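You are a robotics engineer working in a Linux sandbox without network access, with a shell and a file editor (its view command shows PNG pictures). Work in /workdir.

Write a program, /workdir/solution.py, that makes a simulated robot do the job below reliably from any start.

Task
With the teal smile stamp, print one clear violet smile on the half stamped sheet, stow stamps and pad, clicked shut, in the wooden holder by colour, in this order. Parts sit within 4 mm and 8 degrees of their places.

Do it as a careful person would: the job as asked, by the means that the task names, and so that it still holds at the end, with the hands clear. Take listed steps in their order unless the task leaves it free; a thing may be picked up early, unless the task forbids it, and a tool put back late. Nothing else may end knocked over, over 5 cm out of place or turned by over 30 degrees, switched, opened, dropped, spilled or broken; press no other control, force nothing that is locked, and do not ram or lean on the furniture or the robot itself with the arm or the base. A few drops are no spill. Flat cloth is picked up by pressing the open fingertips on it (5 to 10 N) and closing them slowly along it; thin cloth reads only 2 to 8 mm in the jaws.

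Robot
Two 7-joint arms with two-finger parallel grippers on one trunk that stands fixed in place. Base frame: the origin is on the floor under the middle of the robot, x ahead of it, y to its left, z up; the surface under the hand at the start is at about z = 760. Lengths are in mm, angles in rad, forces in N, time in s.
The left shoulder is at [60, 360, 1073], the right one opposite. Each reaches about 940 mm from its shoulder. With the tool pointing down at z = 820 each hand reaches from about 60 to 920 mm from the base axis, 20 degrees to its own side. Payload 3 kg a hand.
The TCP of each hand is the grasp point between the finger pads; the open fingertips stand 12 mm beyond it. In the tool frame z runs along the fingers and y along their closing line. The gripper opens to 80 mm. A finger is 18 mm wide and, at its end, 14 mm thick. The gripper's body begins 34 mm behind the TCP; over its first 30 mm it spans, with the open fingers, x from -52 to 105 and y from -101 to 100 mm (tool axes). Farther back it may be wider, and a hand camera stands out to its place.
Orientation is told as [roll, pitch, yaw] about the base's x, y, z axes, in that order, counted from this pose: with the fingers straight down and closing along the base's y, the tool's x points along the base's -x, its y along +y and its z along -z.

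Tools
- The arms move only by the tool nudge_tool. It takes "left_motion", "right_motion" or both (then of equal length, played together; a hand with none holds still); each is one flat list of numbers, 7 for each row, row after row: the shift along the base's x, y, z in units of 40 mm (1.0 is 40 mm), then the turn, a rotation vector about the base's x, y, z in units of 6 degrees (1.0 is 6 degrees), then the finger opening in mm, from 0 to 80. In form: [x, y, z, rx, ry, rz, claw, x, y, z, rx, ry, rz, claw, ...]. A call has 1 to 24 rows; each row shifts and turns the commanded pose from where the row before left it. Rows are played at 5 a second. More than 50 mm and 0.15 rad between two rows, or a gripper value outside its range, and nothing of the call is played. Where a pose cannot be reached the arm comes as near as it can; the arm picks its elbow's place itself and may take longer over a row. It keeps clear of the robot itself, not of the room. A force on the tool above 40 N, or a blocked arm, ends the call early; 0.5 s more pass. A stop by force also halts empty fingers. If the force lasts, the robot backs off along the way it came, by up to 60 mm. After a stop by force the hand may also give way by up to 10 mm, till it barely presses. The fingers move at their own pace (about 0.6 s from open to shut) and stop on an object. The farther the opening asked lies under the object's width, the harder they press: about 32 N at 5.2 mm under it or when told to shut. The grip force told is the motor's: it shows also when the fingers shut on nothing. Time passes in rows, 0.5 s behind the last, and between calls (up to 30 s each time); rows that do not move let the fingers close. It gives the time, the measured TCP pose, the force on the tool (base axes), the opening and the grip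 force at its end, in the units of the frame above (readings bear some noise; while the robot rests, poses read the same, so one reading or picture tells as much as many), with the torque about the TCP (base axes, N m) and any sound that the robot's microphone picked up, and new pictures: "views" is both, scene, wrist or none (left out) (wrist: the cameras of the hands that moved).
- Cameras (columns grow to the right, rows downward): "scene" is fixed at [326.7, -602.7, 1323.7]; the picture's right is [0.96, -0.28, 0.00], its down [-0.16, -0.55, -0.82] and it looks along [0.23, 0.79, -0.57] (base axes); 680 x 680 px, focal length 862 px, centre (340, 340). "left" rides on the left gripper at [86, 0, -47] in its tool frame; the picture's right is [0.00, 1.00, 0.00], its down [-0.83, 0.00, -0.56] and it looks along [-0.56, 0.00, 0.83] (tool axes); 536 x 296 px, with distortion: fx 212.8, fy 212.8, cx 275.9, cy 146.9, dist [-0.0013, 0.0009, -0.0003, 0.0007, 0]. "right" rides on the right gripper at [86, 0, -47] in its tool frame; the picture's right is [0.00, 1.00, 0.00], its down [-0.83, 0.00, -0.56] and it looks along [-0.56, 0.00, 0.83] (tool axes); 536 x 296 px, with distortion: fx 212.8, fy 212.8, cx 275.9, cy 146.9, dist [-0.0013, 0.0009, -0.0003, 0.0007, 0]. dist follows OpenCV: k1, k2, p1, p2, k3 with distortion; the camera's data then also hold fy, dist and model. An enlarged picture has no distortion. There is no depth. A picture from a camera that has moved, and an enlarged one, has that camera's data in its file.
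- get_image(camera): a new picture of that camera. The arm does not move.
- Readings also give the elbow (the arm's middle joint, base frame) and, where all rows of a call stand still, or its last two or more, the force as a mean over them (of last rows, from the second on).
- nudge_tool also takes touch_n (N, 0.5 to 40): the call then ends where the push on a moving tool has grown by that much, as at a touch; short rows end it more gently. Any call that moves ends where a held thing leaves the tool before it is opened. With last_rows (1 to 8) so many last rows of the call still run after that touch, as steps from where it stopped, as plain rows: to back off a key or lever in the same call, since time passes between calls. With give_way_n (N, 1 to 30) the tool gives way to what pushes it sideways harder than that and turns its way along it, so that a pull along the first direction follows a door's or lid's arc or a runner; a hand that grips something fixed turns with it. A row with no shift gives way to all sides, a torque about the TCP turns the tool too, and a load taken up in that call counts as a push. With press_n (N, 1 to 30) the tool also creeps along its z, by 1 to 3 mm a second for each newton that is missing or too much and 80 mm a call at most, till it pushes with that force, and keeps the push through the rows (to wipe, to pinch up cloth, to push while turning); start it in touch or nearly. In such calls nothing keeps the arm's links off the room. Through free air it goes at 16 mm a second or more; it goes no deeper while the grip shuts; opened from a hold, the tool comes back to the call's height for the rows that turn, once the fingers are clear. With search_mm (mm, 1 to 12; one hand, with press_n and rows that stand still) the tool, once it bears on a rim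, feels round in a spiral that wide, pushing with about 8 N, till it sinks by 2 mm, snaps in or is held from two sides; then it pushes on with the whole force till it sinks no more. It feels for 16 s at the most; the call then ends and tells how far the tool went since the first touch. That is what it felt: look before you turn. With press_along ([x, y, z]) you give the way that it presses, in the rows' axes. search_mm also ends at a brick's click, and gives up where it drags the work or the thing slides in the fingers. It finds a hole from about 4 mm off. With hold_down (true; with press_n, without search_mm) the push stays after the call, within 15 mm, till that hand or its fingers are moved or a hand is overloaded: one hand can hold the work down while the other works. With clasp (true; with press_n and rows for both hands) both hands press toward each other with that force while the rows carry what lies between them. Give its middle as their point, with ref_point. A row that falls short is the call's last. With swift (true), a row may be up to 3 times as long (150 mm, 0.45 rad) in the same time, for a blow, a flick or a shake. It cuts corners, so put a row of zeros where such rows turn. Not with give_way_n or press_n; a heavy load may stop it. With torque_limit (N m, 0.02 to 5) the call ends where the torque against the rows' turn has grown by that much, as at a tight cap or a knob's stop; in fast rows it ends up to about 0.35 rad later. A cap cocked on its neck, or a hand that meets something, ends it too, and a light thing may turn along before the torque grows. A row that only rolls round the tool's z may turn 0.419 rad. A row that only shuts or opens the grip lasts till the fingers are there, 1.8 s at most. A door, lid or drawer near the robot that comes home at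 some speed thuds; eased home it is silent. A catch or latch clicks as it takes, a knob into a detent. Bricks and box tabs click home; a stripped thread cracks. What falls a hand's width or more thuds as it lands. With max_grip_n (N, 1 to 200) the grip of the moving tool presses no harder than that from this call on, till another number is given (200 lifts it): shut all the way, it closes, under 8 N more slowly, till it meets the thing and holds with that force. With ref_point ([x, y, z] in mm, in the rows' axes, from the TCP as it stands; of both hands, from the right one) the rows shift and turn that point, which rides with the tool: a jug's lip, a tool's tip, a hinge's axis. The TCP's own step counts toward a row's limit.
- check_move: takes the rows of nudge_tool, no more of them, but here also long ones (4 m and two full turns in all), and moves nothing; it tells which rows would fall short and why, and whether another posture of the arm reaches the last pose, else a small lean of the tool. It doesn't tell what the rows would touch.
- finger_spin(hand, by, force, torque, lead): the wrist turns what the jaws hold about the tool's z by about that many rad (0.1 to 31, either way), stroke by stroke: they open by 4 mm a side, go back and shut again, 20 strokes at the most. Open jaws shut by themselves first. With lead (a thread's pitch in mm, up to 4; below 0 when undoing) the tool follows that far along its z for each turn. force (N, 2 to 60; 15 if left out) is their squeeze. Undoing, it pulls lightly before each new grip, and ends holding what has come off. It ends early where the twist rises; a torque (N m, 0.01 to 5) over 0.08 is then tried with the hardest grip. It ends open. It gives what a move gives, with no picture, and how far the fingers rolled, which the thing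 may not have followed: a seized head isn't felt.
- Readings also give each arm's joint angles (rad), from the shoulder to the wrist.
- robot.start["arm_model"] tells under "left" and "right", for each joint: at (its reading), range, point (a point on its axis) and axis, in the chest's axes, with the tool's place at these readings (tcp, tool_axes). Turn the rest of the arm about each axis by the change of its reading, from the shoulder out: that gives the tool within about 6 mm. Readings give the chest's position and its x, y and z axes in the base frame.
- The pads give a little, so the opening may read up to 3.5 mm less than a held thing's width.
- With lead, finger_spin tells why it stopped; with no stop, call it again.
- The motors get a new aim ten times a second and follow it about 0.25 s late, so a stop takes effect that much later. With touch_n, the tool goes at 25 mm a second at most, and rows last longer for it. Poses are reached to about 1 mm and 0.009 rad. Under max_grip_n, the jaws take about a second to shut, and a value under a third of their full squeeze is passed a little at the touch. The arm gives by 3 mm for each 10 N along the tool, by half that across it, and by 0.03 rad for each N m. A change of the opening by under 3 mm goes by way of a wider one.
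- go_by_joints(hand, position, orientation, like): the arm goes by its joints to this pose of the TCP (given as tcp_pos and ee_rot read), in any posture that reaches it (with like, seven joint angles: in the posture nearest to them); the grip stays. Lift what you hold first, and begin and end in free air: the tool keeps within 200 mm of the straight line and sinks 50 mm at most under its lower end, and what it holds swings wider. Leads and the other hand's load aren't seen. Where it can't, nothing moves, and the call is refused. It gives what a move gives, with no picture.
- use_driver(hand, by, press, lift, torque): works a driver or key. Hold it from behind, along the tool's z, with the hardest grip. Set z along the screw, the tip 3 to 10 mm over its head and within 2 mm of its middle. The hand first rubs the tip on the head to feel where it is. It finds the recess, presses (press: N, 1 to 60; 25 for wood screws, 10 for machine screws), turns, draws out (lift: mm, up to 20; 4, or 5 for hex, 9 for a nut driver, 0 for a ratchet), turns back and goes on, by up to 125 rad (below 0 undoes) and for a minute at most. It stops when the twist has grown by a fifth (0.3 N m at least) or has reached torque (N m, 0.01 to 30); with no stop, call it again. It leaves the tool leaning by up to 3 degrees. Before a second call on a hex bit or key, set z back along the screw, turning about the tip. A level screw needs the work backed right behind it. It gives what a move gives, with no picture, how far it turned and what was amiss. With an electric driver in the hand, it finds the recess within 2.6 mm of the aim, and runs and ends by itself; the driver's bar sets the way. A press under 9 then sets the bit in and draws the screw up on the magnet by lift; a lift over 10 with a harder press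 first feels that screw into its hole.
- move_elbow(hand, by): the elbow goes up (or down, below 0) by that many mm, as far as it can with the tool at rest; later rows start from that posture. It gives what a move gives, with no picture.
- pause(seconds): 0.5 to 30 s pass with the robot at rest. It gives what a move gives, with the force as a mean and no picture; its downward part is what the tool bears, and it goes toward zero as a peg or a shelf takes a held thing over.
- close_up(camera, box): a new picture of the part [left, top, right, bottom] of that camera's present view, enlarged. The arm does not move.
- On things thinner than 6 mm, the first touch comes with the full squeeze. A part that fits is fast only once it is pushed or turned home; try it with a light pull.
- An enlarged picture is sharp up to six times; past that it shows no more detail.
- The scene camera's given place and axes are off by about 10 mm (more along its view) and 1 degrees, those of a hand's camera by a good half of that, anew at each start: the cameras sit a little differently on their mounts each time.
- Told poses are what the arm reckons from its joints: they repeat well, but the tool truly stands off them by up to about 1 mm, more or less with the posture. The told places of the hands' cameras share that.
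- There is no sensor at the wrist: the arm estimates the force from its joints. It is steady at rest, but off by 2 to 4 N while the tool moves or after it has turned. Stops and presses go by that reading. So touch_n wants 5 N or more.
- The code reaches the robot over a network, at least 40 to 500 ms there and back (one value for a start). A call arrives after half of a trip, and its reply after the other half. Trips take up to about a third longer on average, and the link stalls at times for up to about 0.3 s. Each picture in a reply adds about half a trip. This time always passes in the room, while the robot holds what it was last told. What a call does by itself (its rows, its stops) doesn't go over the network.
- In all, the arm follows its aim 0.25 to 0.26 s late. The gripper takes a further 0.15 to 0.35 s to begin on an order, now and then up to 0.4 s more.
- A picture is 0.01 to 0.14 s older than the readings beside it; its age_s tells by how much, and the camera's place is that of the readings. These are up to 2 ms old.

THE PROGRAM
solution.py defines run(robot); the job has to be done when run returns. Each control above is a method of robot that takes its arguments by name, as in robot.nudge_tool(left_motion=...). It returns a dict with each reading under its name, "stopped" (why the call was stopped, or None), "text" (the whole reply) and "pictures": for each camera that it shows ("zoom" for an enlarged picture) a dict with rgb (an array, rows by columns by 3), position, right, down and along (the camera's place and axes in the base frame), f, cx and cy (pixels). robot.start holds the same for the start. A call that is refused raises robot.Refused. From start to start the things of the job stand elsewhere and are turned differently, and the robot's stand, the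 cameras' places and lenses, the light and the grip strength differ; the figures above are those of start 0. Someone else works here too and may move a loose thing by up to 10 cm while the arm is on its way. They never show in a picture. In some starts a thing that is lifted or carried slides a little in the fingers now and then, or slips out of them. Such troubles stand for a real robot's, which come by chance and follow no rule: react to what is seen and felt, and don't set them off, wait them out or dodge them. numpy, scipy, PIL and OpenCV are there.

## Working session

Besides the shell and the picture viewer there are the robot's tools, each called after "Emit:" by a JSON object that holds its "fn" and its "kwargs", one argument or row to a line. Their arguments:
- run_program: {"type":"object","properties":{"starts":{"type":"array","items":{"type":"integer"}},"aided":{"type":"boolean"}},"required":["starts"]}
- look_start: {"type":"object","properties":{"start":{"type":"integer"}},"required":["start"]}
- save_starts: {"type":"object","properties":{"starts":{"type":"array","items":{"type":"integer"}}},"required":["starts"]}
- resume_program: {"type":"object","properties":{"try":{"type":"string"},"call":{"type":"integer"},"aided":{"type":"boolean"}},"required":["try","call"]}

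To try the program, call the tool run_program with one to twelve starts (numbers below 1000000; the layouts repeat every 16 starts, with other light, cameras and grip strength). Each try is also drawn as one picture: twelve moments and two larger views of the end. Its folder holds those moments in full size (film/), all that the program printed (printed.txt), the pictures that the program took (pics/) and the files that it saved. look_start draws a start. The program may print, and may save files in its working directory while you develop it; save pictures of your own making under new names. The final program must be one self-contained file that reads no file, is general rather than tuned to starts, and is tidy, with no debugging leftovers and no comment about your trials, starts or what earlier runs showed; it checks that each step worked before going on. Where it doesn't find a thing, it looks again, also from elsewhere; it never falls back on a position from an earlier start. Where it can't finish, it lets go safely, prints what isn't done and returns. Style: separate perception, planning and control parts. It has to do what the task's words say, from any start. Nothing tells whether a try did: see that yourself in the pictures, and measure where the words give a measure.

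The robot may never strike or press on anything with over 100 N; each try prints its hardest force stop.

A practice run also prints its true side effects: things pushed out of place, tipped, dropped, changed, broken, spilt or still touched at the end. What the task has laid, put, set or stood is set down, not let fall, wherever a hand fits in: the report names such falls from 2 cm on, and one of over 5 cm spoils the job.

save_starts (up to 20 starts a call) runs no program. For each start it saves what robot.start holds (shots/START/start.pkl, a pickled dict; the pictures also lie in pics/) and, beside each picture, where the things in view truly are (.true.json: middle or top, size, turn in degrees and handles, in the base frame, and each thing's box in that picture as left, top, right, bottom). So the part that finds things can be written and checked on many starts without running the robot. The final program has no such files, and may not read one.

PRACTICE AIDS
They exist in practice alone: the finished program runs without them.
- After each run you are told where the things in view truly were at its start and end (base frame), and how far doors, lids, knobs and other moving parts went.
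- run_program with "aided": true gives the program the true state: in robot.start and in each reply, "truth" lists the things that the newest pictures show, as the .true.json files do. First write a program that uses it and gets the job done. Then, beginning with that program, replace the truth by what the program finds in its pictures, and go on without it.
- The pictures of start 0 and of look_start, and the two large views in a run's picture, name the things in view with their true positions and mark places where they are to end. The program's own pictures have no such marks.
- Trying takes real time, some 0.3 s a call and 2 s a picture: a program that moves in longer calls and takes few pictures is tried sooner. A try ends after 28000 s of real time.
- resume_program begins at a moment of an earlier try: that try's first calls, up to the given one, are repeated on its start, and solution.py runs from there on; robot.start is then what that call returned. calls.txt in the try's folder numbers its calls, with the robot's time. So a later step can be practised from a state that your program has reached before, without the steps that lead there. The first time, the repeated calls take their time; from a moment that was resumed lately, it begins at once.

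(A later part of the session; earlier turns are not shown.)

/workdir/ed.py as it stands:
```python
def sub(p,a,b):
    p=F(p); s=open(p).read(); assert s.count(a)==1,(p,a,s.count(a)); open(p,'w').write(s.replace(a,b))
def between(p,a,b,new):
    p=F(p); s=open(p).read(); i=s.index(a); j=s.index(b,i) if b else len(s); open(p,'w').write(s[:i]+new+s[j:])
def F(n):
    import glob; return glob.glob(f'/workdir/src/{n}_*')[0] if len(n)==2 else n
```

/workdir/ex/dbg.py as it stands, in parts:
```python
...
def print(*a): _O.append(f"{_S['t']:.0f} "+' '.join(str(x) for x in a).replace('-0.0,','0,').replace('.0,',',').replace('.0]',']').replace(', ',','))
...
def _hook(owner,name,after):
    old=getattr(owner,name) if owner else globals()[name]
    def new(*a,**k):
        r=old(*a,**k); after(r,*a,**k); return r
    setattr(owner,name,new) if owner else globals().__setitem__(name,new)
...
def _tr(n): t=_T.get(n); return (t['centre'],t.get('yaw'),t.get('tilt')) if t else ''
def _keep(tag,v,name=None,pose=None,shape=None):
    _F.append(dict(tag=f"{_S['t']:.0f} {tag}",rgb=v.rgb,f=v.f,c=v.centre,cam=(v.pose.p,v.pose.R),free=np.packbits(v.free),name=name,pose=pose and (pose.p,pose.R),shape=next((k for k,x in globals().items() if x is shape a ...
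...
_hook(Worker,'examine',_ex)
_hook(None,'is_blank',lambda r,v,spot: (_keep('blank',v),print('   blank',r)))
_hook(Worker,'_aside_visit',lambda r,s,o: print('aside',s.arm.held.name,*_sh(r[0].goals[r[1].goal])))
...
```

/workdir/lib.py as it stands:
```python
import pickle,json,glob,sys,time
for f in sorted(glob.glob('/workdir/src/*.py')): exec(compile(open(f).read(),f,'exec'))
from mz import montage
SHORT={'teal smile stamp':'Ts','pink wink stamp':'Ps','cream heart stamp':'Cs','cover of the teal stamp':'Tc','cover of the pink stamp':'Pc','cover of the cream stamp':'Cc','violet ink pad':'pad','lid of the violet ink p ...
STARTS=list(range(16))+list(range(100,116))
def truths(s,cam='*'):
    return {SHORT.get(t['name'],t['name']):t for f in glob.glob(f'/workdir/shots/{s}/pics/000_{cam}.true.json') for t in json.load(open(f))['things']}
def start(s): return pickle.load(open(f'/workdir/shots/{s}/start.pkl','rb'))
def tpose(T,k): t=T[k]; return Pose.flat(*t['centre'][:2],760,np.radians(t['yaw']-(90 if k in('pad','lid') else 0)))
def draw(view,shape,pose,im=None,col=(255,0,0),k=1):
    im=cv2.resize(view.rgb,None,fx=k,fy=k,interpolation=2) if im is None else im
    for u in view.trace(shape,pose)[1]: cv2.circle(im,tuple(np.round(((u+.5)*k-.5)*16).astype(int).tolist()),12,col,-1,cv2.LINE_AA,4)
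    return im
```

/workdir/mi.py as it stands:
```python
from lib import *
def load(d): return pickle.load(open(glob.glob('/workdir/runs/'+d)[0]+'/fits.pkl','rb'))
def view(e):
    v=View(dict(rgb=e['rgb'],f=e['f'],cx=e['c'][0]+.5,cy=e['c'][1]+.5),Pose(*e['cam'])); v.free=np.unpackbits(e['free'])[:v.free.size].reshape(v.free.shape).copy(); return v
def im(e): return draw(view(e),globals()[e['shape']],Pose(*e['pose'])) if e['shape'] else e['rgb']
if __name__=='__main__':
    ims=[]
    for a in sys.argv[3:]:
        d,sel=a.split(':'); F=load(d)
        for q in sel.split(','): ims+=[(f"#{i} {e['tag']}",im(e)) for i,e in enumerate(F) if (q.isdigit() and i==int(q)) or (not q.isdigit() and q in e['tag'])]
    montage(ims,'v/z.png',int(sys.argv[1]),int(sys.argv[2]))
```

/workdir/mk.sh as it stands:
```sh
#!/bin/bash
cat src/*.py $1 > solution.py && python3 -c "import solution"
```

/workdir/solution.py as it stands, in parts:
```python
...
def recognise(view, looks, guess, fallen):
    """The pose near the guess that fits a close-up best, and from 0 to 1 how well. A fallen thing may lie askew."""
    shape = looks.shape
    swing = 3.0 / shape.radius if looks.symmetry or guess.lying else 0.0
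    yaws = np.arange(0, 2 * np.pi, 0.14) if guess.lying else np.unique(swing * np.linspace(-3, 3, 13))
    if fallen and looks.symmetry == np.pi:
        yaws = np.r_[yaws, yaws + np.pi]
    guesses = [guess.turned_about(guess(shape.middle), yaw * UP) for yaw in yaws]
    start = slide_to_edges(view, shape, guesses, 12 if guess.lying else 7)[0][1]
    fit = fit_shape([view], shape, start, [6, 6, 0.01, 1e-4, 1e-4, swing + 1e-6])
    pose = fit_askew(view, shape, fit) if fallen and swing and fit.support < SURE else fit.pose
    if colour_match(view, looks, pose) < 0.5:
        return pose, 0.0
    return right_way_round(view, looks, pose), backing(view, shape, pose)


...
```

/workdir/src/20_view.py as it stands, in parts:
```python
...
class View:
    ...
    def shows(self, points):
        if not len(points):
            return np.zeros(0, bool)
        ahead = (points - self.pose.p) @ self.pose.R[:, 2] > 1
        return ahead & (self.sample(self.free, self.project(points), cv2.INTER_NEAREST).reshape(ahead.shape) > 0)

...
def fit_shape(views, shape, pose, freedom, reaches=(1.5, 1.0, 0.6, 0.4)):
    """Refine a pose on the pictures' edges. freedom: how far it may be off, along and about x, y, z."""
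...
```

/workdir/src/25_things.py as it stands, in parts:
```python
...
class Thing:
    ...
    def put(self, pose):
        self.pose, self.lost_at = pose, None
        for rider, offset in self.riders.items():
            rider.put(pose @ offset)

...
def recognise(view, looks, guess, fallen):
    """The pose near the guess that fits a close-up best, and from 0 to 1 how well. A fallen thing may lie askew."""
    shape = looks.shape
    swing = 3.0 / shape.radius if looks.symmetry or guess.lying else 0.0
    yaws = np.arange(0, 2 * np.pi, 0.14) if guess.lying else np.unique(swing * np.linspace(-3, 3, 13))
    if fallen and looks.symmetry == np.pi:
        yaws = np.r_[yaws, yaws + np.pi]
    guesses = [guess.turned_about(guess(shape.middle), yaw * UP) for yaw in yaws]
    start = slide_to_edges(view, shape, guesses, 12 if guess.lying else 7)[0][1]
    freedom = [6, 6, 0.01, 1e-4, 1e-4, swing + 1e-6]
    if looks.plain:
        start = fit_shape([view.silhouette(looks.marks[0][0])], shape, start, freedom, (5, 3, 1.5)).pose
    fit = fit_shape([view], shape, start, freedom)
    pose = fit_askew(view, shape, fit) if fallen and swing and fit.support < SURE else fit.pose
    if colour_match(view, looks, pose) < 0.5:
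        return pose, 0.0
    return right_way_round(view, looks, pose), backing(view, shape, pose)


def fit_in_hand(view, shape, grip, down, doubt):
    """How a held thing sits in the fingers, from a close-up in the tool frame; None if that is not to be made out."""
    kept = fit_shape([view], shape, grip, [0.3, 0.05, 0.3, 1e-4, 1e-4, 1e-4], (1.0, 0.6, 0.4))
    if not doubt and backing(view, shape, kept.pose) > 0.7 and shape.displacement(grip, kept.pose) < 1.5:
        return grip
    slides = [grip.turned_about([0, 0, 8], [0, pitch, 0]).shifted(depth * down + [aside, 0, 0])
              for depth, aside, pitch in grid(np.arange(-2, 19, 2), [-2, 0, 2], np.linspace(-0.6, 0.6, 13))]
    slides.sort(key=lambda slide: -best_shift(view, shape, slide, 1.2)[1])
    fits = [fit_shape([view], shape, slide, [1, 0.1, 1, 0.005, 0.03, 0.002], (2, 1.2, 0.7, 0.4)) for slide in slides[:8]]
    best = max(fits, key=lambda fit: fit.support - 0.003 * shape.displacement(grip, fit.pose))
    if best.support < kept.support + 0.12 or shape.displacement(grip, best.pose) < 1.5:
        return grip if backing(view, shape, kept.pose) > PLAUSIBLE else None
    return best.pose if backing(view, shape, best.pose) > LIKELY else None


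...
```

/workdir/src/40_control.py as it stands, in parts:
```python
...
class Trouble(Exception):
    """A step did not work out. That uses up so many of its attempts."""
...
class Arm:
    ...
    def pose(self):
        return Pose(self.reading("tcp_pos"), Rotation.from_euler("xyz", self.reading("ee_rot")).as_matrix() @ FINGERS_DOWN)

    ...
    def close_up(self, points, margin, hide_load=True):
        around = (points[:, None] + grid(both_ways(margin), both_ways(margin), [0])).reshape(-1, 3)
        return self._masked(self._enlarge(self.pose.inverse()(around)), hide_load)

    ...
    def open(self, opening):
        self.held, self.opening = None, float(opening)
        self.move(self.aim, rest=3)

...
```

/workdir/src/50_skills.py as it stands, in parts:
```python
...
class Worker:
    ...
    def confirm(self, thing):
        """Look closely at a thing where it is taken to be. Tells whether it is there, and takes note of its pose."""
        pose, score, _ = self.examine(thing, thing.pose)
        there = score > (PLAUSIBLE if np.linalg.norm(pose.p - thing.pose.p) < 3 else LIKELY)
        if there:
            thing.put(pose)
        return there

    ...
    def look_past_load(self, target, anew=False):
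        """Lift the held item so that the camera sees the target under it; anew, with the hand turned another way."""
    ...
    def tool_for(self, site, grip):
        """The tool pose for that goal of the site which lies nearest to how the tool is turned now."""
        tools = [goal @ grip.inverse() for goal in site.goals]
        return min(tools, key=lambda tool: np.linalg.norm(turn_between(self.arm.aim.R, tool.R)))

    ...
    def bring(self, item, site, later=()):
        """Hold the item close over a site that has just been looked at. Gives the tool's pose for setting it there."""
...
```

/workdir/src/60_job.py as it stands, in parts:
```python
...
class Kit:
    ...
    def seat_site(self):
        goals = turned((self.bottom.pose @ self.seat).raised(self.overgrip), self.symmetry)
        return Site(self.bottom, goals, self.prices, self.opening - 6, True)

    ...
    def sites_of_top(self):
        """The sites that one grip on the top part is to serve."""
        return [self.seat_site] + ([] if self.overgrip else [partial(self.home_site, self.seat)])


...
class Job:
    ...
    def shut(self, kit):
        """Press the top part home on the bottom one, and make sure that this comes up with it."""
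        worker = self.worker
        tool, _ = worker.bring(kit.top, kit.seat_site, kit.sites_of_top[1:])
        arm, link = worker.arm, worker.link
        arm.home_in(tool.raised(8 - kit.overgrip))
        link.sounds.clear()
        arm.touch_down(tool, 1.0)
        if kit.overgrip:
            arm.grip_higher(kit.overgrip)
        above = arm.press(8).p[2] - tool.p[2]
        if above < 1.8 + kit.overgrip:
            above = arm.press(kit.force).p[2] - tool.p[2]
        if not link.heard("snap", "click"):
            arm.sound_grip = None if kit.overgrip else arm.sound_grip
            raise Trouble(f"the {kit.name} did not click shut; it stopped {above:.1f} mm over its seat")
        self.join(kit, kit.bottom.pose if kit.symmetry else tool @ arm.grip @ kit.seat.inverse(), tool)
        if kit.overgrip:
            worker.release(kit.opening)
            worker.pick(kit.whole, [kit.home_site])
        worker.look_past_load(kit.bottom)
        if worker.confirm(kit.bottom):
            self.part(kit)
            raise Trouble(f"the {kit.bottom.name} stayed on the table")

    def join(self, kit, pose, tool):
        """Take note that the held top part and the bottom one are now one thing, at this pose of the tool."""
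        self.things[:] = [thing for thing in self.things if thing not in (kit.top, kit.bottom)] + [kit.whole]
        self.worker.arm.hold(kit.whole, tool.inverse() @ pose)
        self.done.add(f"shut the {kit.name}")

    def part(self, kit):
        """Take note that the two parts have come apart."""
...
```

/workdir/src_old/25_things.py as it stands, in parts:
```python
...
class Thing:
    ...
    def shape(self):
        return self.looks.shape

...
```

View /workdir/v/z.png

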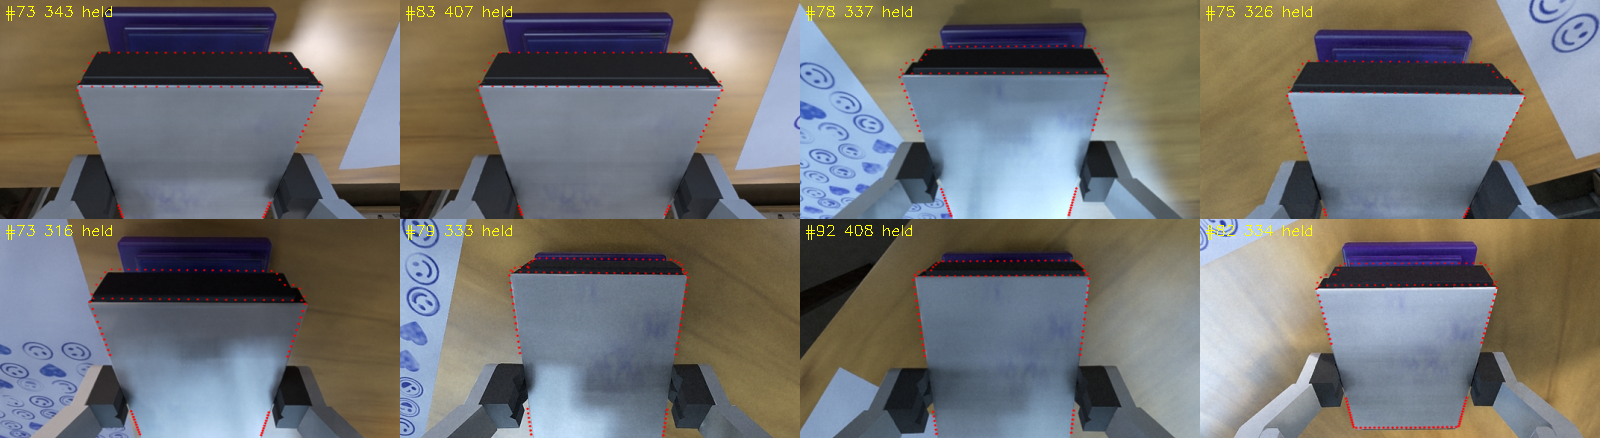

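```bash
cd /workdir; ls runs | tail -3; grep -n "plain\|silhouette" src/*.py | cut -c1-170; cat > t36.py <<'EOF'
from mi import *
for d in sorted(glob.glob('runs/04[126]_*')):
    F=pickle.load(open(d+'/fits.pkl','rb'))
    for i,e in enumerate(F[:-1]):
        if e['shape']=='PAD' and F[i+1]['shape']=='LID' and F[i+1]['name']=='held':
            print(d[5:],i,np.round(e['pose'][0][:2],1),e['truth'].get('pad',{}).get('centre'),np.round(F[i+1]['pose'][0],1),np.round(F[i+1]['down'],2))
EOF
python3 t36.py
```

```text
050_start209
050_start210
050_start211
src/20_view.py:104:    def silhouette(self, paint):
src/25_things.py:10:# plain: whether the first paint alone gives its outline.
src/25_things.py:11:Looks = namedtuple("Looks", "shape marks border symmetry cue plain", defaults=[None, False])
src/25_things.py:25:def box_looks(shape, paint, x, y, middle, cue=None, plain=False):
src/25_things.py:27:    return Looks(shape, [(paint, inner)], outer, np.pi, cue, plain)
src/25_things.py:154:def in_plain_sight(view, shape, pose):
src/25_things.py:198:    if looks.plain:
src/25_things.py:199:        start = fit_shape([view.silhouette(looks.marks[0][0])], shape, start, freedom, (5, 3, 1.5)).pose
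src/50_skills.py:162:            credible = self.room.can_rest(thing, pose) and (not thing.fallen or in_plain_sight(close_up, thing.shape, pose))
041_start1 72 [ 657.7 -232.9] [658.0, -233.0, 766.0] [-4.9 -0.  19.6] [-0.26 -0.    0.97]
041_start12 89 [553.9  94.4] [553.0, 96.0, 766.0] [-0.1  0.  18.2] [0. 0. 1.]
042_start11 91 [ 571.9 -166.6] [571.0, -167.0, 766.0] [-5.6  0.  19.8] [-0.26  0.    0.97]
042_start14 78 [616.5 -56.7] [617.0, -58.0, 766.0] [-5.3  0.  19.1] [-0.26  0.    0.97]
042_start2 80 [645.1 -64.1] [645.0, -65.0, 766.0] [-9.9 -0.  18.8] [-0.47 -0.    0.88]
042_start3 76 [ 635.8 -260. ] [636.0, -260.0, 766.0] [-0.4 -0.1 18.2] [-0. -0.  1.]
042_start4 120 [ 605.7 -252.3] [607.0, -251.0, 766.0] [-8.1  0.3 22.5] [-0.26 -0.    0.97]
042_start4 124 [ 605.4 -252.7] [607.0, -251.0, 766.0] [-8.1  0.3 22.5] [-0.15 -0.    0.99]
042_start4 134 [ 606.6 -252. ] [607.0, -252.0, 766.0] [ 5.5 -0.  19.8] [ 0.26 -0.    0.97]
042_start5 77 [613.1 -75.2] [614.0, -74.0, 766.0] [-5.4  0.1 19.4] [-0.26  0.    0.97]
042_start7 79 [ 607.6 -149.9] [607.0, -150.0, 766.0] [-5.2 -0.  19.4] [-0.26 -0.    0.97]
046_start208 72 [518.4 -92.7] None [ 0.5  0.  15.2] [-0.  0.  1.]
046_start209 88 [ 657.3 -234. ] None [-0.4  0.  15.2] [0. 0. 1.]
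046_start210 81 [644.9 -66.3] None [ 0.7 -0.1 15.3] [-0. -0.  1.]
046_start211 77 [ 633.  -260.5] None [-0.1  0.  15.2] [ 0. -0.  1.]
046_start212 77 [ 607.5 -251.7] None [ 0.1 -0.  15.1] [ 0. -0.  1.]
046_start213 74 [614.8 -73.7] None [ 0.2  0.1 14.6] [-0.    0.01  1.  ]
046_start214 72 [579.1 -56.6] None [-0.   0.1 14.5] [0.   0.01 1.  ]
046_start214 82 [580.5 -59.1] None [ 0.1  0.  14.4] [-0. -0.  1.]
```

```bash
cd /workdir; cat > /tmp/e6.py <<'EOF'
from ed import *
sub('25','''    freedom = [6, 6, 0.01, 1e-4, 1e-4, swing + 1e-6]
    if looks.plain:
        start = fit_shape([view.silhouette(looks.marks[0][0])], shape, start, freedom, (5, 3, 1.5)).pose
    fit = fit_shape([view], shape, start, freedom)
''','''    fit = fit_shape([view], shape, start, [6, 6, 0.01, 1e-4, 1e-4, swing + 1e-6])
''')
sub('25','''def fit_in_hand(''','''def pin_down(view, looks, pose):
    """The pose of a plain thing, shifted to fit the part of its outline that a very near picture shows."""
    silhouette = view.silhouette(looks.marks[0][0])
    fit = fit_shape([silhouette], looks.shape, pose, [3, 3, 0.01, 1e-4, 1e-4, 1e-4], (5, 5, 3, 2))
    return fit.pose if fit.seen > 0.1 and fit.support > 0.5 else pose


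def fit_in_hand(''')
sub('60','''        tool, _ = worker.bring(kit.top, kit.seat_site, kit.sites_of_top[1:])
        arm, link = worker.arm, worker.link
''','''        worker.bring(kit.top, kit.seat_site, kit.sites_of_top[1:])
        arm, link, bottom = worker.arm, worker.link, kit.bottom
        if bottom.looks.plain:
            bottom.put(pin_down(arm.close_up(bottom.pose(bottom.shape.hull), 9), bottom.looks, bottom.pose))
        tool = worker.tool_for(kit.seat_site(), arm.grip)
''')
sub('60','''        self.join(kit, kit.bottom.pose if kit.symmetry''','''        self.join(kit, bottom.pose if kit.symmetry''')
sub('60','''        worker.look_past_load(kit.bottom)
        if worker.confirm(kit.bottom):
            self.part(kit)
            raise Trouble(f"the {kit.bottom.name} stayed on the table")''','''        worker.look_past_load(bottom)
        if worker.confirm(bottom):
            self.part(kit)
            raise Trouble(f"the {bottom.name} stayed on the table")''')
sub('ex/dbg.py',"_hook(None,'is_blank'","_hook(None,'pin_down',lambda r,v,L,p: (_keep('pin',v,'pad',r,L.shape),print('   #%d pin'%(len(_F)-1),r is not p,np.round(r.p-p.p,1).tolist(),_tr('pad'))))\n_hook(None,'is_blank'")
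EOF
PYTHONPATH=. python3 /tmp/e6.py; ./mk.sh ex/dbg.py
```

```text
(no output)
```

Emit:
{"fn": "run_program", "kwargs": {
  "starts": [215,216,217,218,219,220,221,222,223],
  "aided": false
}}

```text
start 215: the program ran to its end; ended at 586 s after 435 calls; force stops 0; side effects: none; picture: runs/051_start215/film.png
truly, at the start (base frame, mm): teal smile stamp middle [754.0, -72.0, 780.0], turned -86.0 degrees; half stamped sheet middle [673.0, -341.0, 760.0], its own corners [[513.0, -255.0, 760.0], [539.0, -464.0, 760.0], [834.0, -427.0, 760.0], [808.0, -219.0, 761.0]], 100% lying open; wooden stamp holder middle [717.0, 141.0, 774.0], turned 128.0 degrees; violet ink pad middle [607.0, -150.0, 766.0], turned -95.0 degrees; cover of the teal stamp middle [544.0, -67.0, 763.0], turned 114.0 degrees; cover of the pink stamp middle [558.0, 126.0, 763.0], turned 139.0 degrees; cover of the cream stamp middle [545.0, 17.0, 763.0], turned -161.0 degrees; lid of the violet ink pad middle [812.0, -150.0, 766.0], turned -103.0 degrees; pink wink stamp middle [696.0, -58.0, 780.0], turned 9.0 degrees; cream heart stamp middle [848.0, -41.0, 780.0], turned -140.0 degrees
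truly, at the end (base frame, mm): teal smile stamp middle [725.0, 206.0, 802.0], turned 178.0 degrees; half stamped sheet middle [659.0, -347.0, 760.0], its own corners [[496.0, -267.0, 760.0], [529.0, -475.0, 760.0], [822.0, -427.0, 760.0], [789.0, -220.0, 761.0]], 100% lying open; wooden stamp holder middle [717.0, 141.0, 774.0], turned 128.0 degrees; violet ink pad middle [739.0, 114.0, 786.0], turned 128.0 degrees; cover of the teal stamp middle [725.0, 206.0, 783.0], turned -17.0 degrees; cover of the pink stamp middle [688.0, 177.0, 783.0], turned 165.0 degrees; cover of the cream stamp middle [652.0, 150.0, 783.0], turned 91.0 degrees; lid of the violet ink pad middle [738.0, 116.0, 790.0], turned 128.0 degrees; pink wink stamp middle [688.0, 177.0, 802.0], turned 69.0 degrees; cream heart stamp middle [652.0, 150.0, 802.0], turned -114.0 degrees
48 SLID #20 False None | 132 inked 0.91 | 132 check the print: the print is smeared | 132 aside teal stamp [607.3,-152.6,771.4] [0,0,-18] | 151 find a blank place: the robot refused go_by_joints: it found no way there; nothing moved | 170 find a blank place: the sheet shows no blank place | 277 inked 0.41 | 348 SLID #77 False ([-0.6,-0.1,1.4],[0,0,-0]) | 586 cpu 57

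start 216: the program ran to its end; ended at 420 s after 326 calls; force stops 0; side effects: none; picture: runs/051_start216/film.png
truly, at the start (base frame, mm): teal smile stamp middle [771.0, 66.0, 780.0], turned -151.0 degrees; half stamped sheet middle [623.0, -191.0, 760.0], its own corners [[463.0, -105.0, 760.0], [489.0, -314.0, 760.0], [784.0, -277.0, 760.0], [758.0, -69.0, 761.0]], 100% lying open; wooden stamp holder middle [677.0, 186.0, 774.0], turned -92.0 degrees; violet ink pad middle [573.0, 3.0, 766.0], turned -96.0 degrees; cover of the teal stamp middle [513.0, 88.0, 763.0], turned -110.0 degrees; cover of the pink stamp middle [490.0, 243.0, 763.0], turned -123.0 degrees; cover of the cream stamp middle [510.0, 160.0, 763.0], turned -11.0 degrees; lid of the violet ink pad middle [754.0, -6.0, 766.0], turned -81.0 degrees; pink wink stamp middle [638.0, 68.0, 780.0], turned -4.0 degrees; cream heart stamp middle [859.0, 185.0, 780.0], turned 56.0 degrees
truly, at the end (base frame, mm): teal smile stamp middle [630.0, 142.0, 802.0], turned -86.0 degrees; half stamped sheet middle [623.0, -191.0, 760.0], its own corners [[463.0, -105.0, 760.0], [489.0, -314.0, 760.0], [784.0, -277.0, 760.0], [758.0, -69.0, 761.0]], 100% lying open; wooden stamp holder middle [677.0, 186.0, 774.0], turned -92.0 degrees; violet ink pad middle [679.0, 220.0, 786.0], turned -92.0 degrees; cover of the teal stamp middle [630.0, 142.0, 783.0], turned -34.0 degrees; cover of the pink stamp middle [676.0, 139.0, 783.0], turned -114.0 degrees; cover of the cream stamp middle [722.0, 138.0, 783.0], turned 32.0 degrees; lid of the violet ink pad middle [678.0, 218.0, 790.0], turned -92.0 degrees; pink wink stamp middle [676.0, 139.0, 802.0], turned 27.0 degrees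; cream heart stamp middle [722.0, 138.0, 802.0], turned -104.0 degrees
121 inked 0.4 | 123 SLID #32 False ([0,0.1,2],[0,0,-0]) | 199 SLID #45 False ([0.1,0,2.4],[0,0,-0]) | 420 cpu 33

start 217: the program ran to its end; ended at 211 s after 210 calls; force stops 0; side effects: none; picture: runs/051_start217/film.png
truly, at the start (base frame, mm): teal smile stamp middle [749.0, -72.0, 780.0], turned -93.0 degrees; half stamped sheet middle [673.0, -341.0, 760.0], its own corners [[513.0, -255.0, 760.0], [539.0, -464.0, 760.0], [834.0, -427.0, 760.0], [808.0, -219.0, 761.0]], 100% lying open; wooden stamp holder middle [754.0, 50.0, 774.0], turned -104.0 degrees; violet ink pad middle [589.0, -144.0, 766.0], turned -93.0 degrees; cover of the teal stamp middle [605.0, -57.0, 763.0], turned -157.0 degrees; cover of the pink stamp middle [600.0, 99.0, 763.0], turned -25.0 degrees; cover of the cream stamp middle [557.0, 15.0, 763.0], turned 106.0 degrees; lid of the violet ink pad middle [735.0, -144.0, 766.0], turned -90.0 degrees; pink wink stamp middle [669.0, -74.0, 780.0], turned -53.0 degrees; cream heart stamp middle [873.0, -50.0, 780.0], turned 173.0 degrees
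truly, at the end (base frame, mm): teal smile stamp middle [749.0, -72.0, 780.0], turned -93.0 degrees; half stamped sheet middle [673.0, -341.0, 760.0], its own corners [[513.0, -255.0, 760.0], [539.0, -464.0, 760.0], [834.0, -427.0, 760.0], [808.0, -219.0, 761.0]], 100% lying open; wooden stamp holder middle [754.0, 50.0, 774.0], turned -104.0 degrees; violet ink pad middle [589.0, -144.0, 766.0], turned -93.0 degrees; cover of the teal stamp middle [605.0, -57.0, 763.0], turned -157.0 degrees; cover of the pink stamp middle [600.0, 99.0, 763.0], turned -25.0 degrees; cover of the cream stamp middle [557.0, 15.0, 763.0], turned 106.0 degrees; lid of the violet ink pad middle [735.0, -144.0, 766.0], turned -90.0 degrees; pink wink stamp middle [669.0, -74.0, 780.0], turned -53.0 degrees; cream heart stamp middle [873.0, -50.0, 780.0], turned 173.0 degrees
100 find a blank place: not found: pink cover | 202 find a blank place: not found: pink cover | 211 not done: find a blank place,ink the teal stamp,print the smile,check the print,shut the teal stamp,stow the teal stamp,shut the pink stamp,stow t | 211 cpu 28

start 218: the program ran to its end; ended at 437 s after 329 calls; force stops 0; side effects: none; picture: runs/051_start218/film.png
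truly, at the start (base frame, mm): teal smile stamp middle [741.0, 37.0, 780.0], turned -174.0 degrees; half stamped sheet middle [673.0, -241.0, 760.0], its own corners [[513.0, -155.0, 760.0], [539.0, -364.0, 760.0], [834.0, -327.0, 760.0], [808.0, -119.0, 761.0]], 100% lying open; wooden stamp holder middle [694.0, 162.0, 774.0], turned -95.0 degrees; violet ink pad middle [633.0, -59.0, 766.0], turned -105.0 degrees; cover of the teal stamp middle [596.0, 26.0, 763.0], turned -83.0 degrees; cover of the pink stamp middle [671.0, 281.0, 763.0], turned -6.0 degrees; cover of the cream stamp middle [541.0, 13.0, 763.0], turned 55.0 degrees; lid of the violet ink pad middle [789.0, -59.0, 766.0], turned -99.0 degrees; pink wink stamp middle [683.0, 44.0, 780.0], turned 17.0 degrees; cream heart stamp middle [813.0, 57.0, 780.0], turned 179.0 degrees
truly, at the end (base frame, mm): teal smile stamp middle [644.0, 120.0, 802.0], turned -78.0 degrees; half stamped sheet middle [673.0, -241.0, 760.0], its own corners [[513.0, -155.0, 760.0], [539.0, -364.0, 760.0], [834.0, -327.0, 760.0], [808.0, -119.0, 761.0]], 100% lying open; wooden stamp holder middle [694.0, 162.0, 774.0], turned -95.0 degrees; violet ink pad middle [634.0, -59.0, 766.0], turned -106.0 degrees; cover of the teal stamp middle [644.0, 120.0, 783.0], turned 1.0 degrees; cover of the pink stamp middle [690.0, 115.0, 783.0], turned -79.0 degrees; cover of the cream stamp middle [735.0, 112.0, 783.0], turned 118.0 degrees; lid of the violet ink pad middle [636.0, -61.0, 772.0], turned -106.0 degrees; pink wink stamp middle [690.0, 115.0, 802.0], turned 59.0 degrees; cream heart stamp middle [735.0, 112.0, 802.0], turned -152.0 degrees
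62 SLID #20 False ([0.1,0,2.6],[0,0,-0]) | 108 inked 0.38 | 188 SLID #44 False ([0,0,1.9],[0,1,-0]) | 340 !! STOP nudge_tool stopped in row 4 (right hand): the held thing left the tool; the commanded pose is now the measured one | 343 shut the pad: the lid slipped out of the fingers | 399 shut the pad: there is no place to set the lid down | 399 shut the pad: there is no place to set the lid down | 399 shut the pad: there is no place to set the lid down | 399 shut the pad: there is no place to set the lid down | 399 shut the pad: there is no place to set the lid down | 399 shut the pad: there is no place to set the lid down | 399 taking the hands away: there is no place to set the lid down | 399 taking the hands away: there is no place to set the lid down | 437 not done: shut the pad,stow the pad,check the holder | 437 cpu 62

start 219: the program ran to its end; ended at 574 s after 369 calls; force stops 0; side effects: none; picture: runs/051_start219/film.png
truly, at the start (base frame, mm): teal smile stamp middle [751.0, -72.0, 780.0], turned 130.0 degrees; half stamped sheet middle [673.0, -341.0, 760.0], its own corners [[513.0, -255.0, 760.0], [539.0, -464.0, 760.0], [834.0, -427.0, 760.0], [808.0, -219.0, 761.0]], 100% lying open; wooden stamp holder middle [781.0, 81.0, 774.0], turned 90.0 degrees; violet ink pad middle [571.0, -167.0, 766.0], turned -136.0 degrees; cover of the teal stamp middle [586.0, -60.0, 763.0], turned -38.0 degrees; cover of the pink stamp middle [550.0, 147.0, 763.0], turned 96.0 degrees; cover of the cream stamp middle [585.0, 19.0, 763.0], turned -99.0 degrees; lid of the violet ink pad middle [745.0, -166.0, 766.0], turned 70.0 degrees; pink wink stamp middle [665.0, -85.0, 780.0], turned 13.0 degrees; cream heart stamp middle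 [875.0, -75.0, 780.0], turned -78.0 degrees
truly, at the end (base frame, mm): teal smile stamp middle [827.0, 126.0, 802.0], turned -62.0 degrees; half stamped sheet middle [674.0, -340.0, 760.0], its own corners [[514.0, -253.0, 760.0], [538.0, -462.0, 760.0], [833.0, -427.0, 760.0], [809.0, -219.0, 761.0]], 100% lying open; wooden stamp holder middle [782.0, 81.0, 774.0], turned 90.0 degrees; violet ink pad middle [783.0, 46.0, 786.0], turned 90.0 degrees; cover of the teal stamp middle [827.0, 126.0, 783.0], turned 109.0 degrees; cover of the pink stamp middle [781.0, 126.0, 783.0], turned -15.0 degrees; cover of the cream stamp middle [735.0, 126.0, 783.0], turned 137.0 degrees; lid of the violet ink pad middle [783.0, 48.0, 790.0], turned 90.0 degrees; pink wink stamp middle [781.0, 126.0, 802.0], turned -9.0 degrees; cream heart stamp middle [735.0, 126.0, 802.0], turned -55.0 degrees
48 SLID #16 False ([-1.9,0.1,-1.3],[0,-8,-0]) | 48 aside teal stamp [622,-123.7,760] [0,0,18] | 168 inked None | 170 inked 0.61 | 173 SLID #39 False None | 574 cpu 51

start 220: the program ran to its end; ended at 421 s after 314 calls; force stops 0; side effects: none; picture: runs/051_start220/film.png
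truly, at the start (base frame, mm): teal smile stamp middle [732.0, 208.0, 780.0], turned 91.0 degrees; half stamped sheet middle [623.0, -91.0, 760.0], its own corners [[463.0, -5.0, 760.0], [489.0, -214.0, 760.0], [784.0, -177.0, 760.0], [758.0, 31.0, 761.0]], 100% lying open; wooden stamp holder middle [710.0, 343.0, 774.0], turned -148.0 degrees; violet ink pad middle [553.0, 96.0, 766.0], turned -98.0 degrees; cover of the teal stamp middle [528.0, 169.0, 763.0], turned -170.0 degrees; cover of the pink stamp middle [497.0, 273.0, 763.0], turned -142.0 degrees; cover of the cream stamp middle [552.0, 271.0, 763.0], turned 29.0 degrees; lid of the violet ink pad middle [723.0, 112.0, 766.0], turned -89.0 degrees; pink wink stamp middle [625.0, 195.0, 780.0], turned -13.0 degrees; cream heart stamp middle [880.0, 224.0, 780.0], turned 102.0 degrees
truly, at the end (base frame, mm): teal smile stamp middle [647.0, 357.0, 802.0], turned 179.0 degrees; half stamped sheet middle [623.0, -91.0, 760.0], its own corners [[463.0, -5.0, 760.0], [489.0, -214.0, 760.0], [784.0, -177.0, 760.0], [758.0, 31.0, 761.0]], 100% lying open; wooden stamp holder middle [710.0, 343.0, 774.0], turned -148.0 degrees; violet ink pad middle [740.0, 361.0, 786.0], turned -148.0 degrees; cover of the teal stamp middle [647.0, 357.0, 783.0], turned -71.0 degrees; cover of the pink stamp middle [671.0, 319.0, 783.0], turned -177.0 degrees; cover of the cream stamp middle [695.0, 280.0, 783.0], turned 27.0 degrees; lid of the violet ink pad middle [738.0, 359.0, 790.0], turned -148.0 degrees; pink wink stamp middle [671.0, 319.0, 802.0], turned -48.0 degrees; cream heart stamp middle [695.0, 280.0, 802.0], turned 89.0 degrees
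123 inked 0.42 | 421 cpu 27

start 221: the program ran to its end; ended at 758 s after 617 calls; force stops 0; side effects: none; picture: runs/051_start221/film.png
truly, at the start (base frame, mm): teal smile stamp middle [738.0, -3.0, 780.0], turned -103.0 degrees; half stamped sheet middle [673.0, -291.0, 760.0], its own corners [[513.0, -205.0, 760.0], [539.0, -414.0, 760.0], [834.0, -377.0, 760.0], [808.0, -169.0, 761.0]], 100% lying open; wooden stamp holder middle [782.0, 127.0, 774.0], turned -90.0 degrees; violet ink pad middle [585.0, -112.0, 766.0], turned -76.0 degrees; cover of the teal stamp middle [574.0, 2.0, 763.0], turned -86.0 degrees; cover of the pink stamp middle [679.0, 234.0, 763.0], turned -169.0 degrees; cover of the cream stamp middle [595.0, 46.0, 763.0], turned -91.0 degrees; lid of the violet ink pad middle [744.0, -122.0, 766.0], turned -81.0 degrees; pink wink stamp middle [659.0, 10.0, 780.0], turned 40.0 degrees; cream heart stamp middle [835.0, -40.0, 780.0], turned -140.0 degrees
truly, at the end (base frame, mm): teal smile stamp middle [737.0, 79.0, 802.0], turned 43.0 degrees; half stamped sheet middle [673.0, -291.0, 760.0], its own corners [[513.0, -206.0, 760.0], [539.0, -414.0, 760.0], [834.0, -377.0, 760.0], [808.0, -169.0, 761.0]], 100% lying open; wooden stamp holder middle [782.0, 125.0, 774.0], turned -90.0 degrees; violet ink pad middle [600.0, 153.0, 766.0], turned -144.0 degrees; lid of the violet ink pad middle [598.0, 151.0, 770.0], turned -144.0 degrees; pink wink stamp middle [782.0, 79.0, 802.0], turned 153.0 degrees; cream heart stamp middle [828.0, 79.0, 802.0], turned -84.0 degrees
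l stamp [596.6,124.7,762.6] [0,16,126] | 257 SLID #60 False ([-0.3,0.1,1.5],[0,0,-0]) | 370 shut the pad: the robot refused go_by_joints: it found no way there; nothing moved | 466 stow the pad: the pad is not in its place | 488 aside pad [596.4,149.7,760] [0,0,108] | 492 SLID #104 False ([0.6,0,-1.8],[0,1,0]) | 536 stow the pad: the pad did not go down into its place | 539 aside pad [596.4,149.7,760] [0,0,108] | 594 stow the pad: the pad did not go down into its place | 612 stow the pad: the pad did not go down into its place | 614 aside pad [596.4,149.7,760] [0,0,-72] | 663 stow the pad: the pad did not go down into its place | 679 stow the pad: the pad did not go down into its place | 682 aside pad [596.4,149.7,760] [0,0,-72] | 733 stow the pad: the pad did not go down into its place | 735 aside pad [596.4,149.7,760] [0,0,-54] | 758 not done: stow the pad,check the holder | 758 cpu 59

start 222: the program ran to its end; ended at 470 s after 348 calls; force stops 0; side effects: none; picture: runs/051_start222/film.png
truly, at the start (base frame, mm): teal smile stamp middle [776.0, 24.0, 780.0], turned 143.0 degrees; half stamped sheet middle [673.0, -241.0, 760.0], its own corners [[513.0, -155.0, 760.0], [539.0, -364.0, 760.0], [834.0, -327.0, 760.0], [808.0, -119.0, 761.0]], 100% lying open; wooden stamp holder middle [739.0, 178.0, 774.0], turned -104.0 degrees; violet ink pad middle [618.0, -58.0, 766.0], turned -61.0 degrees; cover of the teal stamp middle [552.0, 142.0, 763.0], turned -1.0 degrees; cover of the pink stamp middle [572.0, 277.0, 763.0], turned -13.0 degrees; cover of the cream stamp middle [612.0, 165.0, 763.0], turned -71.0 degrees; lid of the violet ink pad middle [745.0, -68.0, 766.0], turned 1.0 degrees; pink wink stamp middle [698.0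, 28.0, 780.0], turned 13.0 degrees; cream heart stamp middle [882.0, 20.0, 780.0], turned 153.0 degrees
truly, at the end (base frame, mm): teal smile stamp middle [683.0, 144.0, 802.0], turned 175.0 degrees; half stamped sheet middle [673.0, -241.0, 760.0], its own corners [[513.0, -155.0, 760.0], [539.0, -364.0, 760.0], [834.0, -327.0, 760.0], [808.0, -119.0, 761.0]], 100% lying open; wooden stamp holder middle [739.0, 178.0, 774.0], turned -104.0 degrees; violet ink pad middle [747.0, 211.0, 786.0], turned -104.0 degrees; cover of the teal stamp middle [683.0, 144.0, 783.0], turned 7.0 degrees; cover of the pink stamp middle [728.0, 133.0, 783.0], turned -83.0 degrees; cover of the cream stamp middle [773.0, 122.0, 783.0], turned -74.0 degrees; lid of the violet ink pad middle [747.0, 209.0, 790.0], turned -104.0 degrees; pink wink stamp middle [728.0, 133.0, 802.0], turned -14.0 degrees; cream heart stamp middle [773.0, 122.0, 802.0], turned -121.0 degrees
134 inked 0.39 | 343 shut the pad: the robot refused go_by_joints: it found no way there; nothing moved | 470 cpu 33

start 223: the program ran to its end; ended at 484 s after 368 calls; force stops 0; side effects: none; picture: runs/051_start223/film.png
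truly, at the start (base frame, mm): teal smile stamp middle [697.0, 23.0, 780.0], turned -87.0 degrees; half stamped sheet middle [623.0, -241.0, 760.0], its own corners [[463.0, -155.0, 760.0], [489.0, -364.0, 760.0], [784.0, -327.0, 760.0], [758.0, -119.0, 761.0]], 100% lying open; wooden stamp holder middle [701.0, 230.0, 774.0], turned -10.0 degrees; violet ink pad middle [577.0, -68.0, 766.0], turned -112.0 degrees; cover of the teal stamp middle [544.0, 18.0, 763.0], turned -90.0 degrees; cover of the pink stamp middle [532.0, 209.0, 763.0], turned -99.0 degrees; cover of the cream stamp middle [551.0, 91.0, 763.0], turned -61.0 degrees; lid of the violet ink pad middle [734.0, -78.0, 766.0], turned -98.0 degrees; pink wink stamp middle [640.0, 49.0, 780.0], turned -62.0 degrees; cream heart stamp middle [753.0, 66.0, 780.0], turned -115.0 degrees
truly, at the end (base frame, mm): teal smile stamp middle [738.0, 176.0, 802.0], turned 139.0 degrees; half stamped sheet middle [623.0, -241.0, 760.0], its own corners [[463.0, -155.0, 760.0], [489.0, -364.0, 760.0], [784.0, -327.0, 760.0], [758.0, -119.0, 761.0]], 100% lying open; wooden stamp holder middle [701.0, 230.0, 774.0], turned -10.0 degrees; violet ink pad middle [667.0, 236.0, 786.0], turned -11.0 degrees; cover of the teal stamp middle [738.0, 176.0, 783.0], turned 159.0 degrees; cover of the pink stamp middle [747.0, 221.0, 783.0], turned -19.0 degrees; lid of the violet ink pad middle [670.0, 236.0, 790.0], turned -11.0 degrees; pink wink stamp middle [747.0, 221.0, 802.0], turned 40.0 degrees; cream heart stamp middle [755.0, 266.0, 802.0], turned -47.0 degrees
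162 inked 0.4 | 484 cpu 43
```

```bash
cd /workdir; awk '$1>=9 && $1<=132' runs/051_start215/out.txt | grep -v "cover\|cream\|pink\|lid\|holder" | cut -c1-130; awk '$2>=60 && $2<=133' runs/051_start215/calls.txt | cut -c1-16 | tr '\n' ';'; echo; awk '$1>=45 && $1<=175' runs/051_start219/out.txt | cut -c1-130;  awk '$2>=105 && $2<=170' runs/051_start219/calls.txt | cut -c1-17| tr '\n' ';'; python3 mi.py 400 4 051_start215:20,blank,smile 051_start219:blank,smile
```

```text
10    #3 see pad [608.3,-151.9,760] [0,0,175.1] d 1.7 sc 1.00 col 1.00 
10    #7 see teal stamp [754.8,-72.6,760] [0,0,0.3] d 1.2 sc 0.98 col 1.00 
10    #10 see sheet [675.9,-342.6,760] [0,0,7.2] d 1.3 sc 1.00 col 1.00 
21    #15 NOT sheet [675.3,-342.8,760] [0,0,7.2] d 0.7 sc 0.00 col 1.00 
25    #16 see sheet [674.2,-342.6,760] [0,0,7.1] d 1.8 sc 1.00 col 1.00 
25 done: find a blank place
25    grip teal stamp ('right',0,[0,0,31],3)
34    #18 see teal stamp [754.2,-72.2,760] [0,0,0.3] d 0.7 sc 1.00 col 1.00 
48 SLID #20 False None
48    #22 see pad [607.5,-150.3,760] [0,0,175.1] d 1.8 sc 1.00 col 1.00 
63    touch [0.5,-0.1,0.7] w 17.7 
66    press 11 [607.7,-152.5,803.4] 
69 done: ink the teal stamp
87    released
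87    grip teal stamp ('right',0,[0,0,52],1)
90    #28 see teal stamp [568.7,-343.7,760] [0,0,0] d 0.7 sc 1.00 col 0.92 
93    blank True
101 done: print the smile
101    grip teal stamp ('left',32,[-5,0,40],3)
121    #32 see teal stamp [567.3,-342.1,760] [0,0,0] d 2.1 sc 0.89 col 1.00 
132 inked 0.91
132 check the print: the print is smeared
132 aside teal stamp [607.3,-152.6,771.4] [0,0,-18]
53 61.9 s nudge_;54 63.1 s pause;55 65.3 s nudge_;56 66.4 s nudge_;57 68.2 s nudge_;58 69.3 s nudge_;59 71.3 s go_by_;60 71.5 s close_;61 74.1 s get_im;62 75.7 s nudge_;63 75.8 s close_;64 79.2 s nudge_;65 80.2 s nudge_;66 81.3 s nudge_;67 82.3 s nudge_;68 84.0 s nudge_;69 85.7 s nudge_;70 86.8 s nudge_;71 88.6 s nudge_;72 90.0 s go_by_;73 90.1 s get_im;74 90.3 s close_;75 91.4 s nudge_;76 92.7 s nudge_;77 92.8 s get_im;78 93.1 s close_;79 94.8 s nudge_;80 95.9 s nudge_;81 97.0 s nudge_;82 98.0 s nudge_;83 99.1 s nudge_;84 101.4 s nudge;85 108.9 s go_by;86 111.0 s go_by;87 112.6 s nudge;88 114.7 s go_by;89 116.7 s go_by;90 118.6 s go_by;91 120.6 s go_by;92 120.7 s get_i;93 121.0 s close;94 122.0 s nudge;95 123.3 s nudge;96 123.4 s get_i;97 125.4 s nudge;98 126.5 s nudge;99 127.5 s nudge;100 129.4 s nudg;101 131.1 s nudg;102 132.3 s nudg;103 132.5 s clos;104 132.8 s clos;
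48 SLID #16 False ([-1.9,0.1,-1.3],[0,-8,-0])
48 aside teal stamp [622,-123.7,760] [0,0,18]
63    touch [-0.1,-0.2,2.1] w 17.6 
68    released
68    grip teal stamp ('right',0,[0,0,31],3)
72    #21 see teal stamp [621.3,-124,760] [0,0,18] d 0.7 sc 1.00 col 1.00 
88    #25 see pad [572.2,-166.5,760] [0,0,134.6] d 5.9 sc 1.00 col 0.96 
100    touch [-0.4,0.2,0.7] w 17.6 
104    press 11 [570.5,-167.9,802.7] 
107 done: ink the teal stamp
123    released
123    grip teal stamp ('right',0,[0,0,52],1)
126    #31 see teal stamp [576.2,-402.3,760] [0,0,0.1] d 0.6 sc 1.00 col 0.80 
130    blank True
140 done: print the smile
140    grip teal stamp ('right',-40,[6,0,38],3)
154    #35 see teal stamp [575.8,-401.8,760] [0,0,0.1] d 0.6 sc 0.98 col 0.93 
168 inked None
170 inked 0.61
170 done: check the print
173 SLID #39 False None
173    #41 see teal cover [586.2,-58.4,760] [0,0,0.5] d 6.0 sc 1.00 col 1.00 
76 105.9 s nudge_;77 107.2 s nudge_;78 109.2 s go_by_;79 109.5 s close_;80 110.0 s get_im;81 111.8 s nudge_;82 112.1 s close_;83 114.0 s nudge_;84 115.2 s nudge_;85 116.4 s nudge_;86 117.6 s nudge_;87 119.5 s nudge_;88 121.4 s nudge_;89 122.7 s nudge_;90 124.7 s nudge_;91 126.1 s go_by_;92 126.5 s get_im;93 127.0 s close_;94 128.2 s nudge_;95 129.7 s nudge_;96 130.1 s get_im;97 130.6 s close_;98 132.6 s nudge_;99 133.9 s nudge_;100 135.2 s nudge;101 136.4 s nudge;102 137.6 s nudge;103 140.1 s nudge;104 150.0 s nudge;105 151.9 s go_by;106 153.8 s go_by;107 154.1 s get_i;108 154.6 s close;109 155.8 s nudge;110 157.2 s nudge;111 157.6 s get_i;112 159.9 s nudge;113 161.2 s nudge;114 162.5 s nudge;115 164.8 s nudge;116 166.6 s nudge;117 168.1 s nudge;118 168.4 s close;119 170.0 s nudge;
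```

View /workdir/v/z.png

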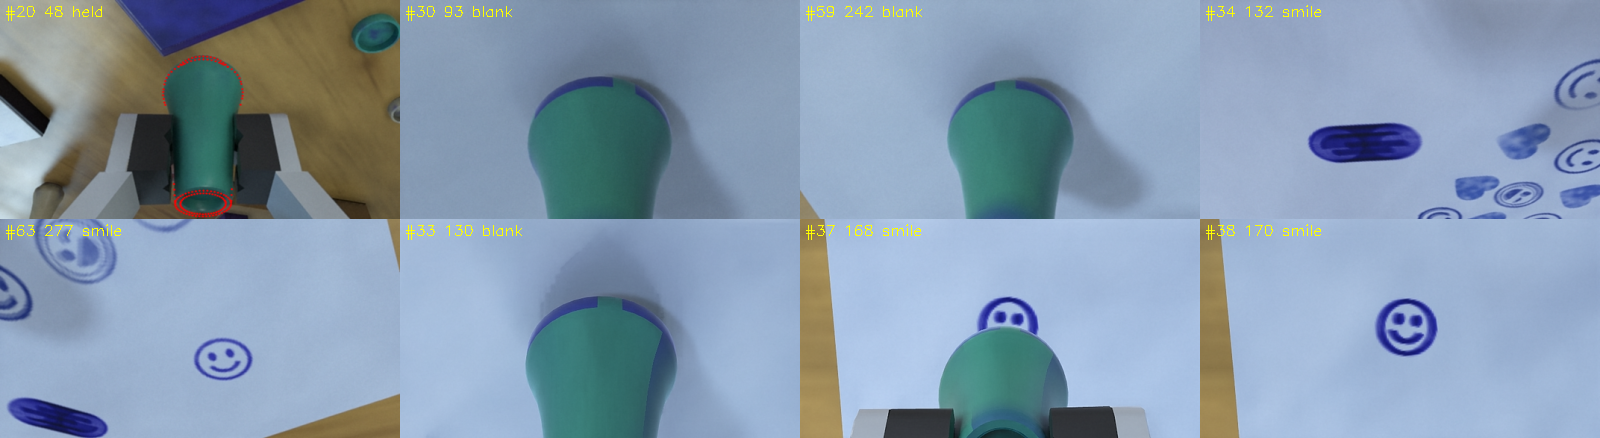

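```bash
cd /workdir; printf 'def run(robot):\n    robot.pause(seconds=0.5)\n' > solution.py
```

```text
(no output)
```

Emit:
{"fn": "resume_program", "kwargs": {
  "try": "051_start215",
  "call": 84,
  "aided": true
}}

```text
start 215: the program ran to its end; ended at 103 s after 1 calls; force stops 0; side effects: none; picture: runs/052_start215/film.png
truly, at the start (base frame, mm): teal smile stamp middle [754.0, -72.0, 780.0], turned -86.0 degrees; half stamped sheet middle [673.0, -341.0, 760.0], its own corners [[513.0, -255.0, 760.0], [539.0, -464.0, 760.0], [834.0, -427.0, 760.0], [808.0, -219.0, 761.0]], 100% lying open; wooden stamp holder middle [717.0, 141.0, 774.0], turned 128.0 degrees; violet ink pad middle [607.0, -150.0, 766.0], turned -95.0 degrees; cover of the teal stamp middle [544.0, -67.0, 763.0], turned 114.0 degrees; cover of the pink stamp middle [558.0, 126.0, 763.0], turned 139.0 degrees; cover of the cream stamp middle [545.0, 17.0, 763.0], turned -161.0 degrees; lid of the violet ink pad middle [812.0, -150.0, 766.0], turned -103.0 degrees; pink wink stamp middle [696.0, -58.0, 780.0], turned 9.0 degrees; cream heart stamp middle [848.0, -41.0, 780.0], turned -140.0 degrees
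truly, at the end (base frame, mm): teal smile stamp middle [568.0, -343.0, 780.0], turned -108.0 degrees; half stamped sheet middle [673.0, -341.0, 760.0], its own corners [[513.0, -255.0, 760.0], [539.0, -464.0, 760.0], [834.0, -427.0, 760.0], [808.0, -219.0, 761.0]], 100% lying open; wooden stamp holder middle [717.0, 141.0, 774.0], turned 128.0 degrees; violet ink pad middle [606.0, -150.0, 766.0], turned -95.0 degrees; cover of the teal stamp middle [544.0, -67.0, 763.0], turned 114.0 degrees; cover of the pink stamp middle [558.0, 126.0, 763.0], turned 139.0 degrees; cover of the cream stamp middle [545.0, 17.0, 763.0], turned -161.0 degrees; lid of the violet ink pad middle [812.0, -150.0, 766.0], turned -103.0 degrees; pink wink stamp middle [696.0, -58.0, 780.0], turned 9.0 degrees; cream heart stamp middle [848.0, -41.0, 780.0], turned -140.0 degrees
```

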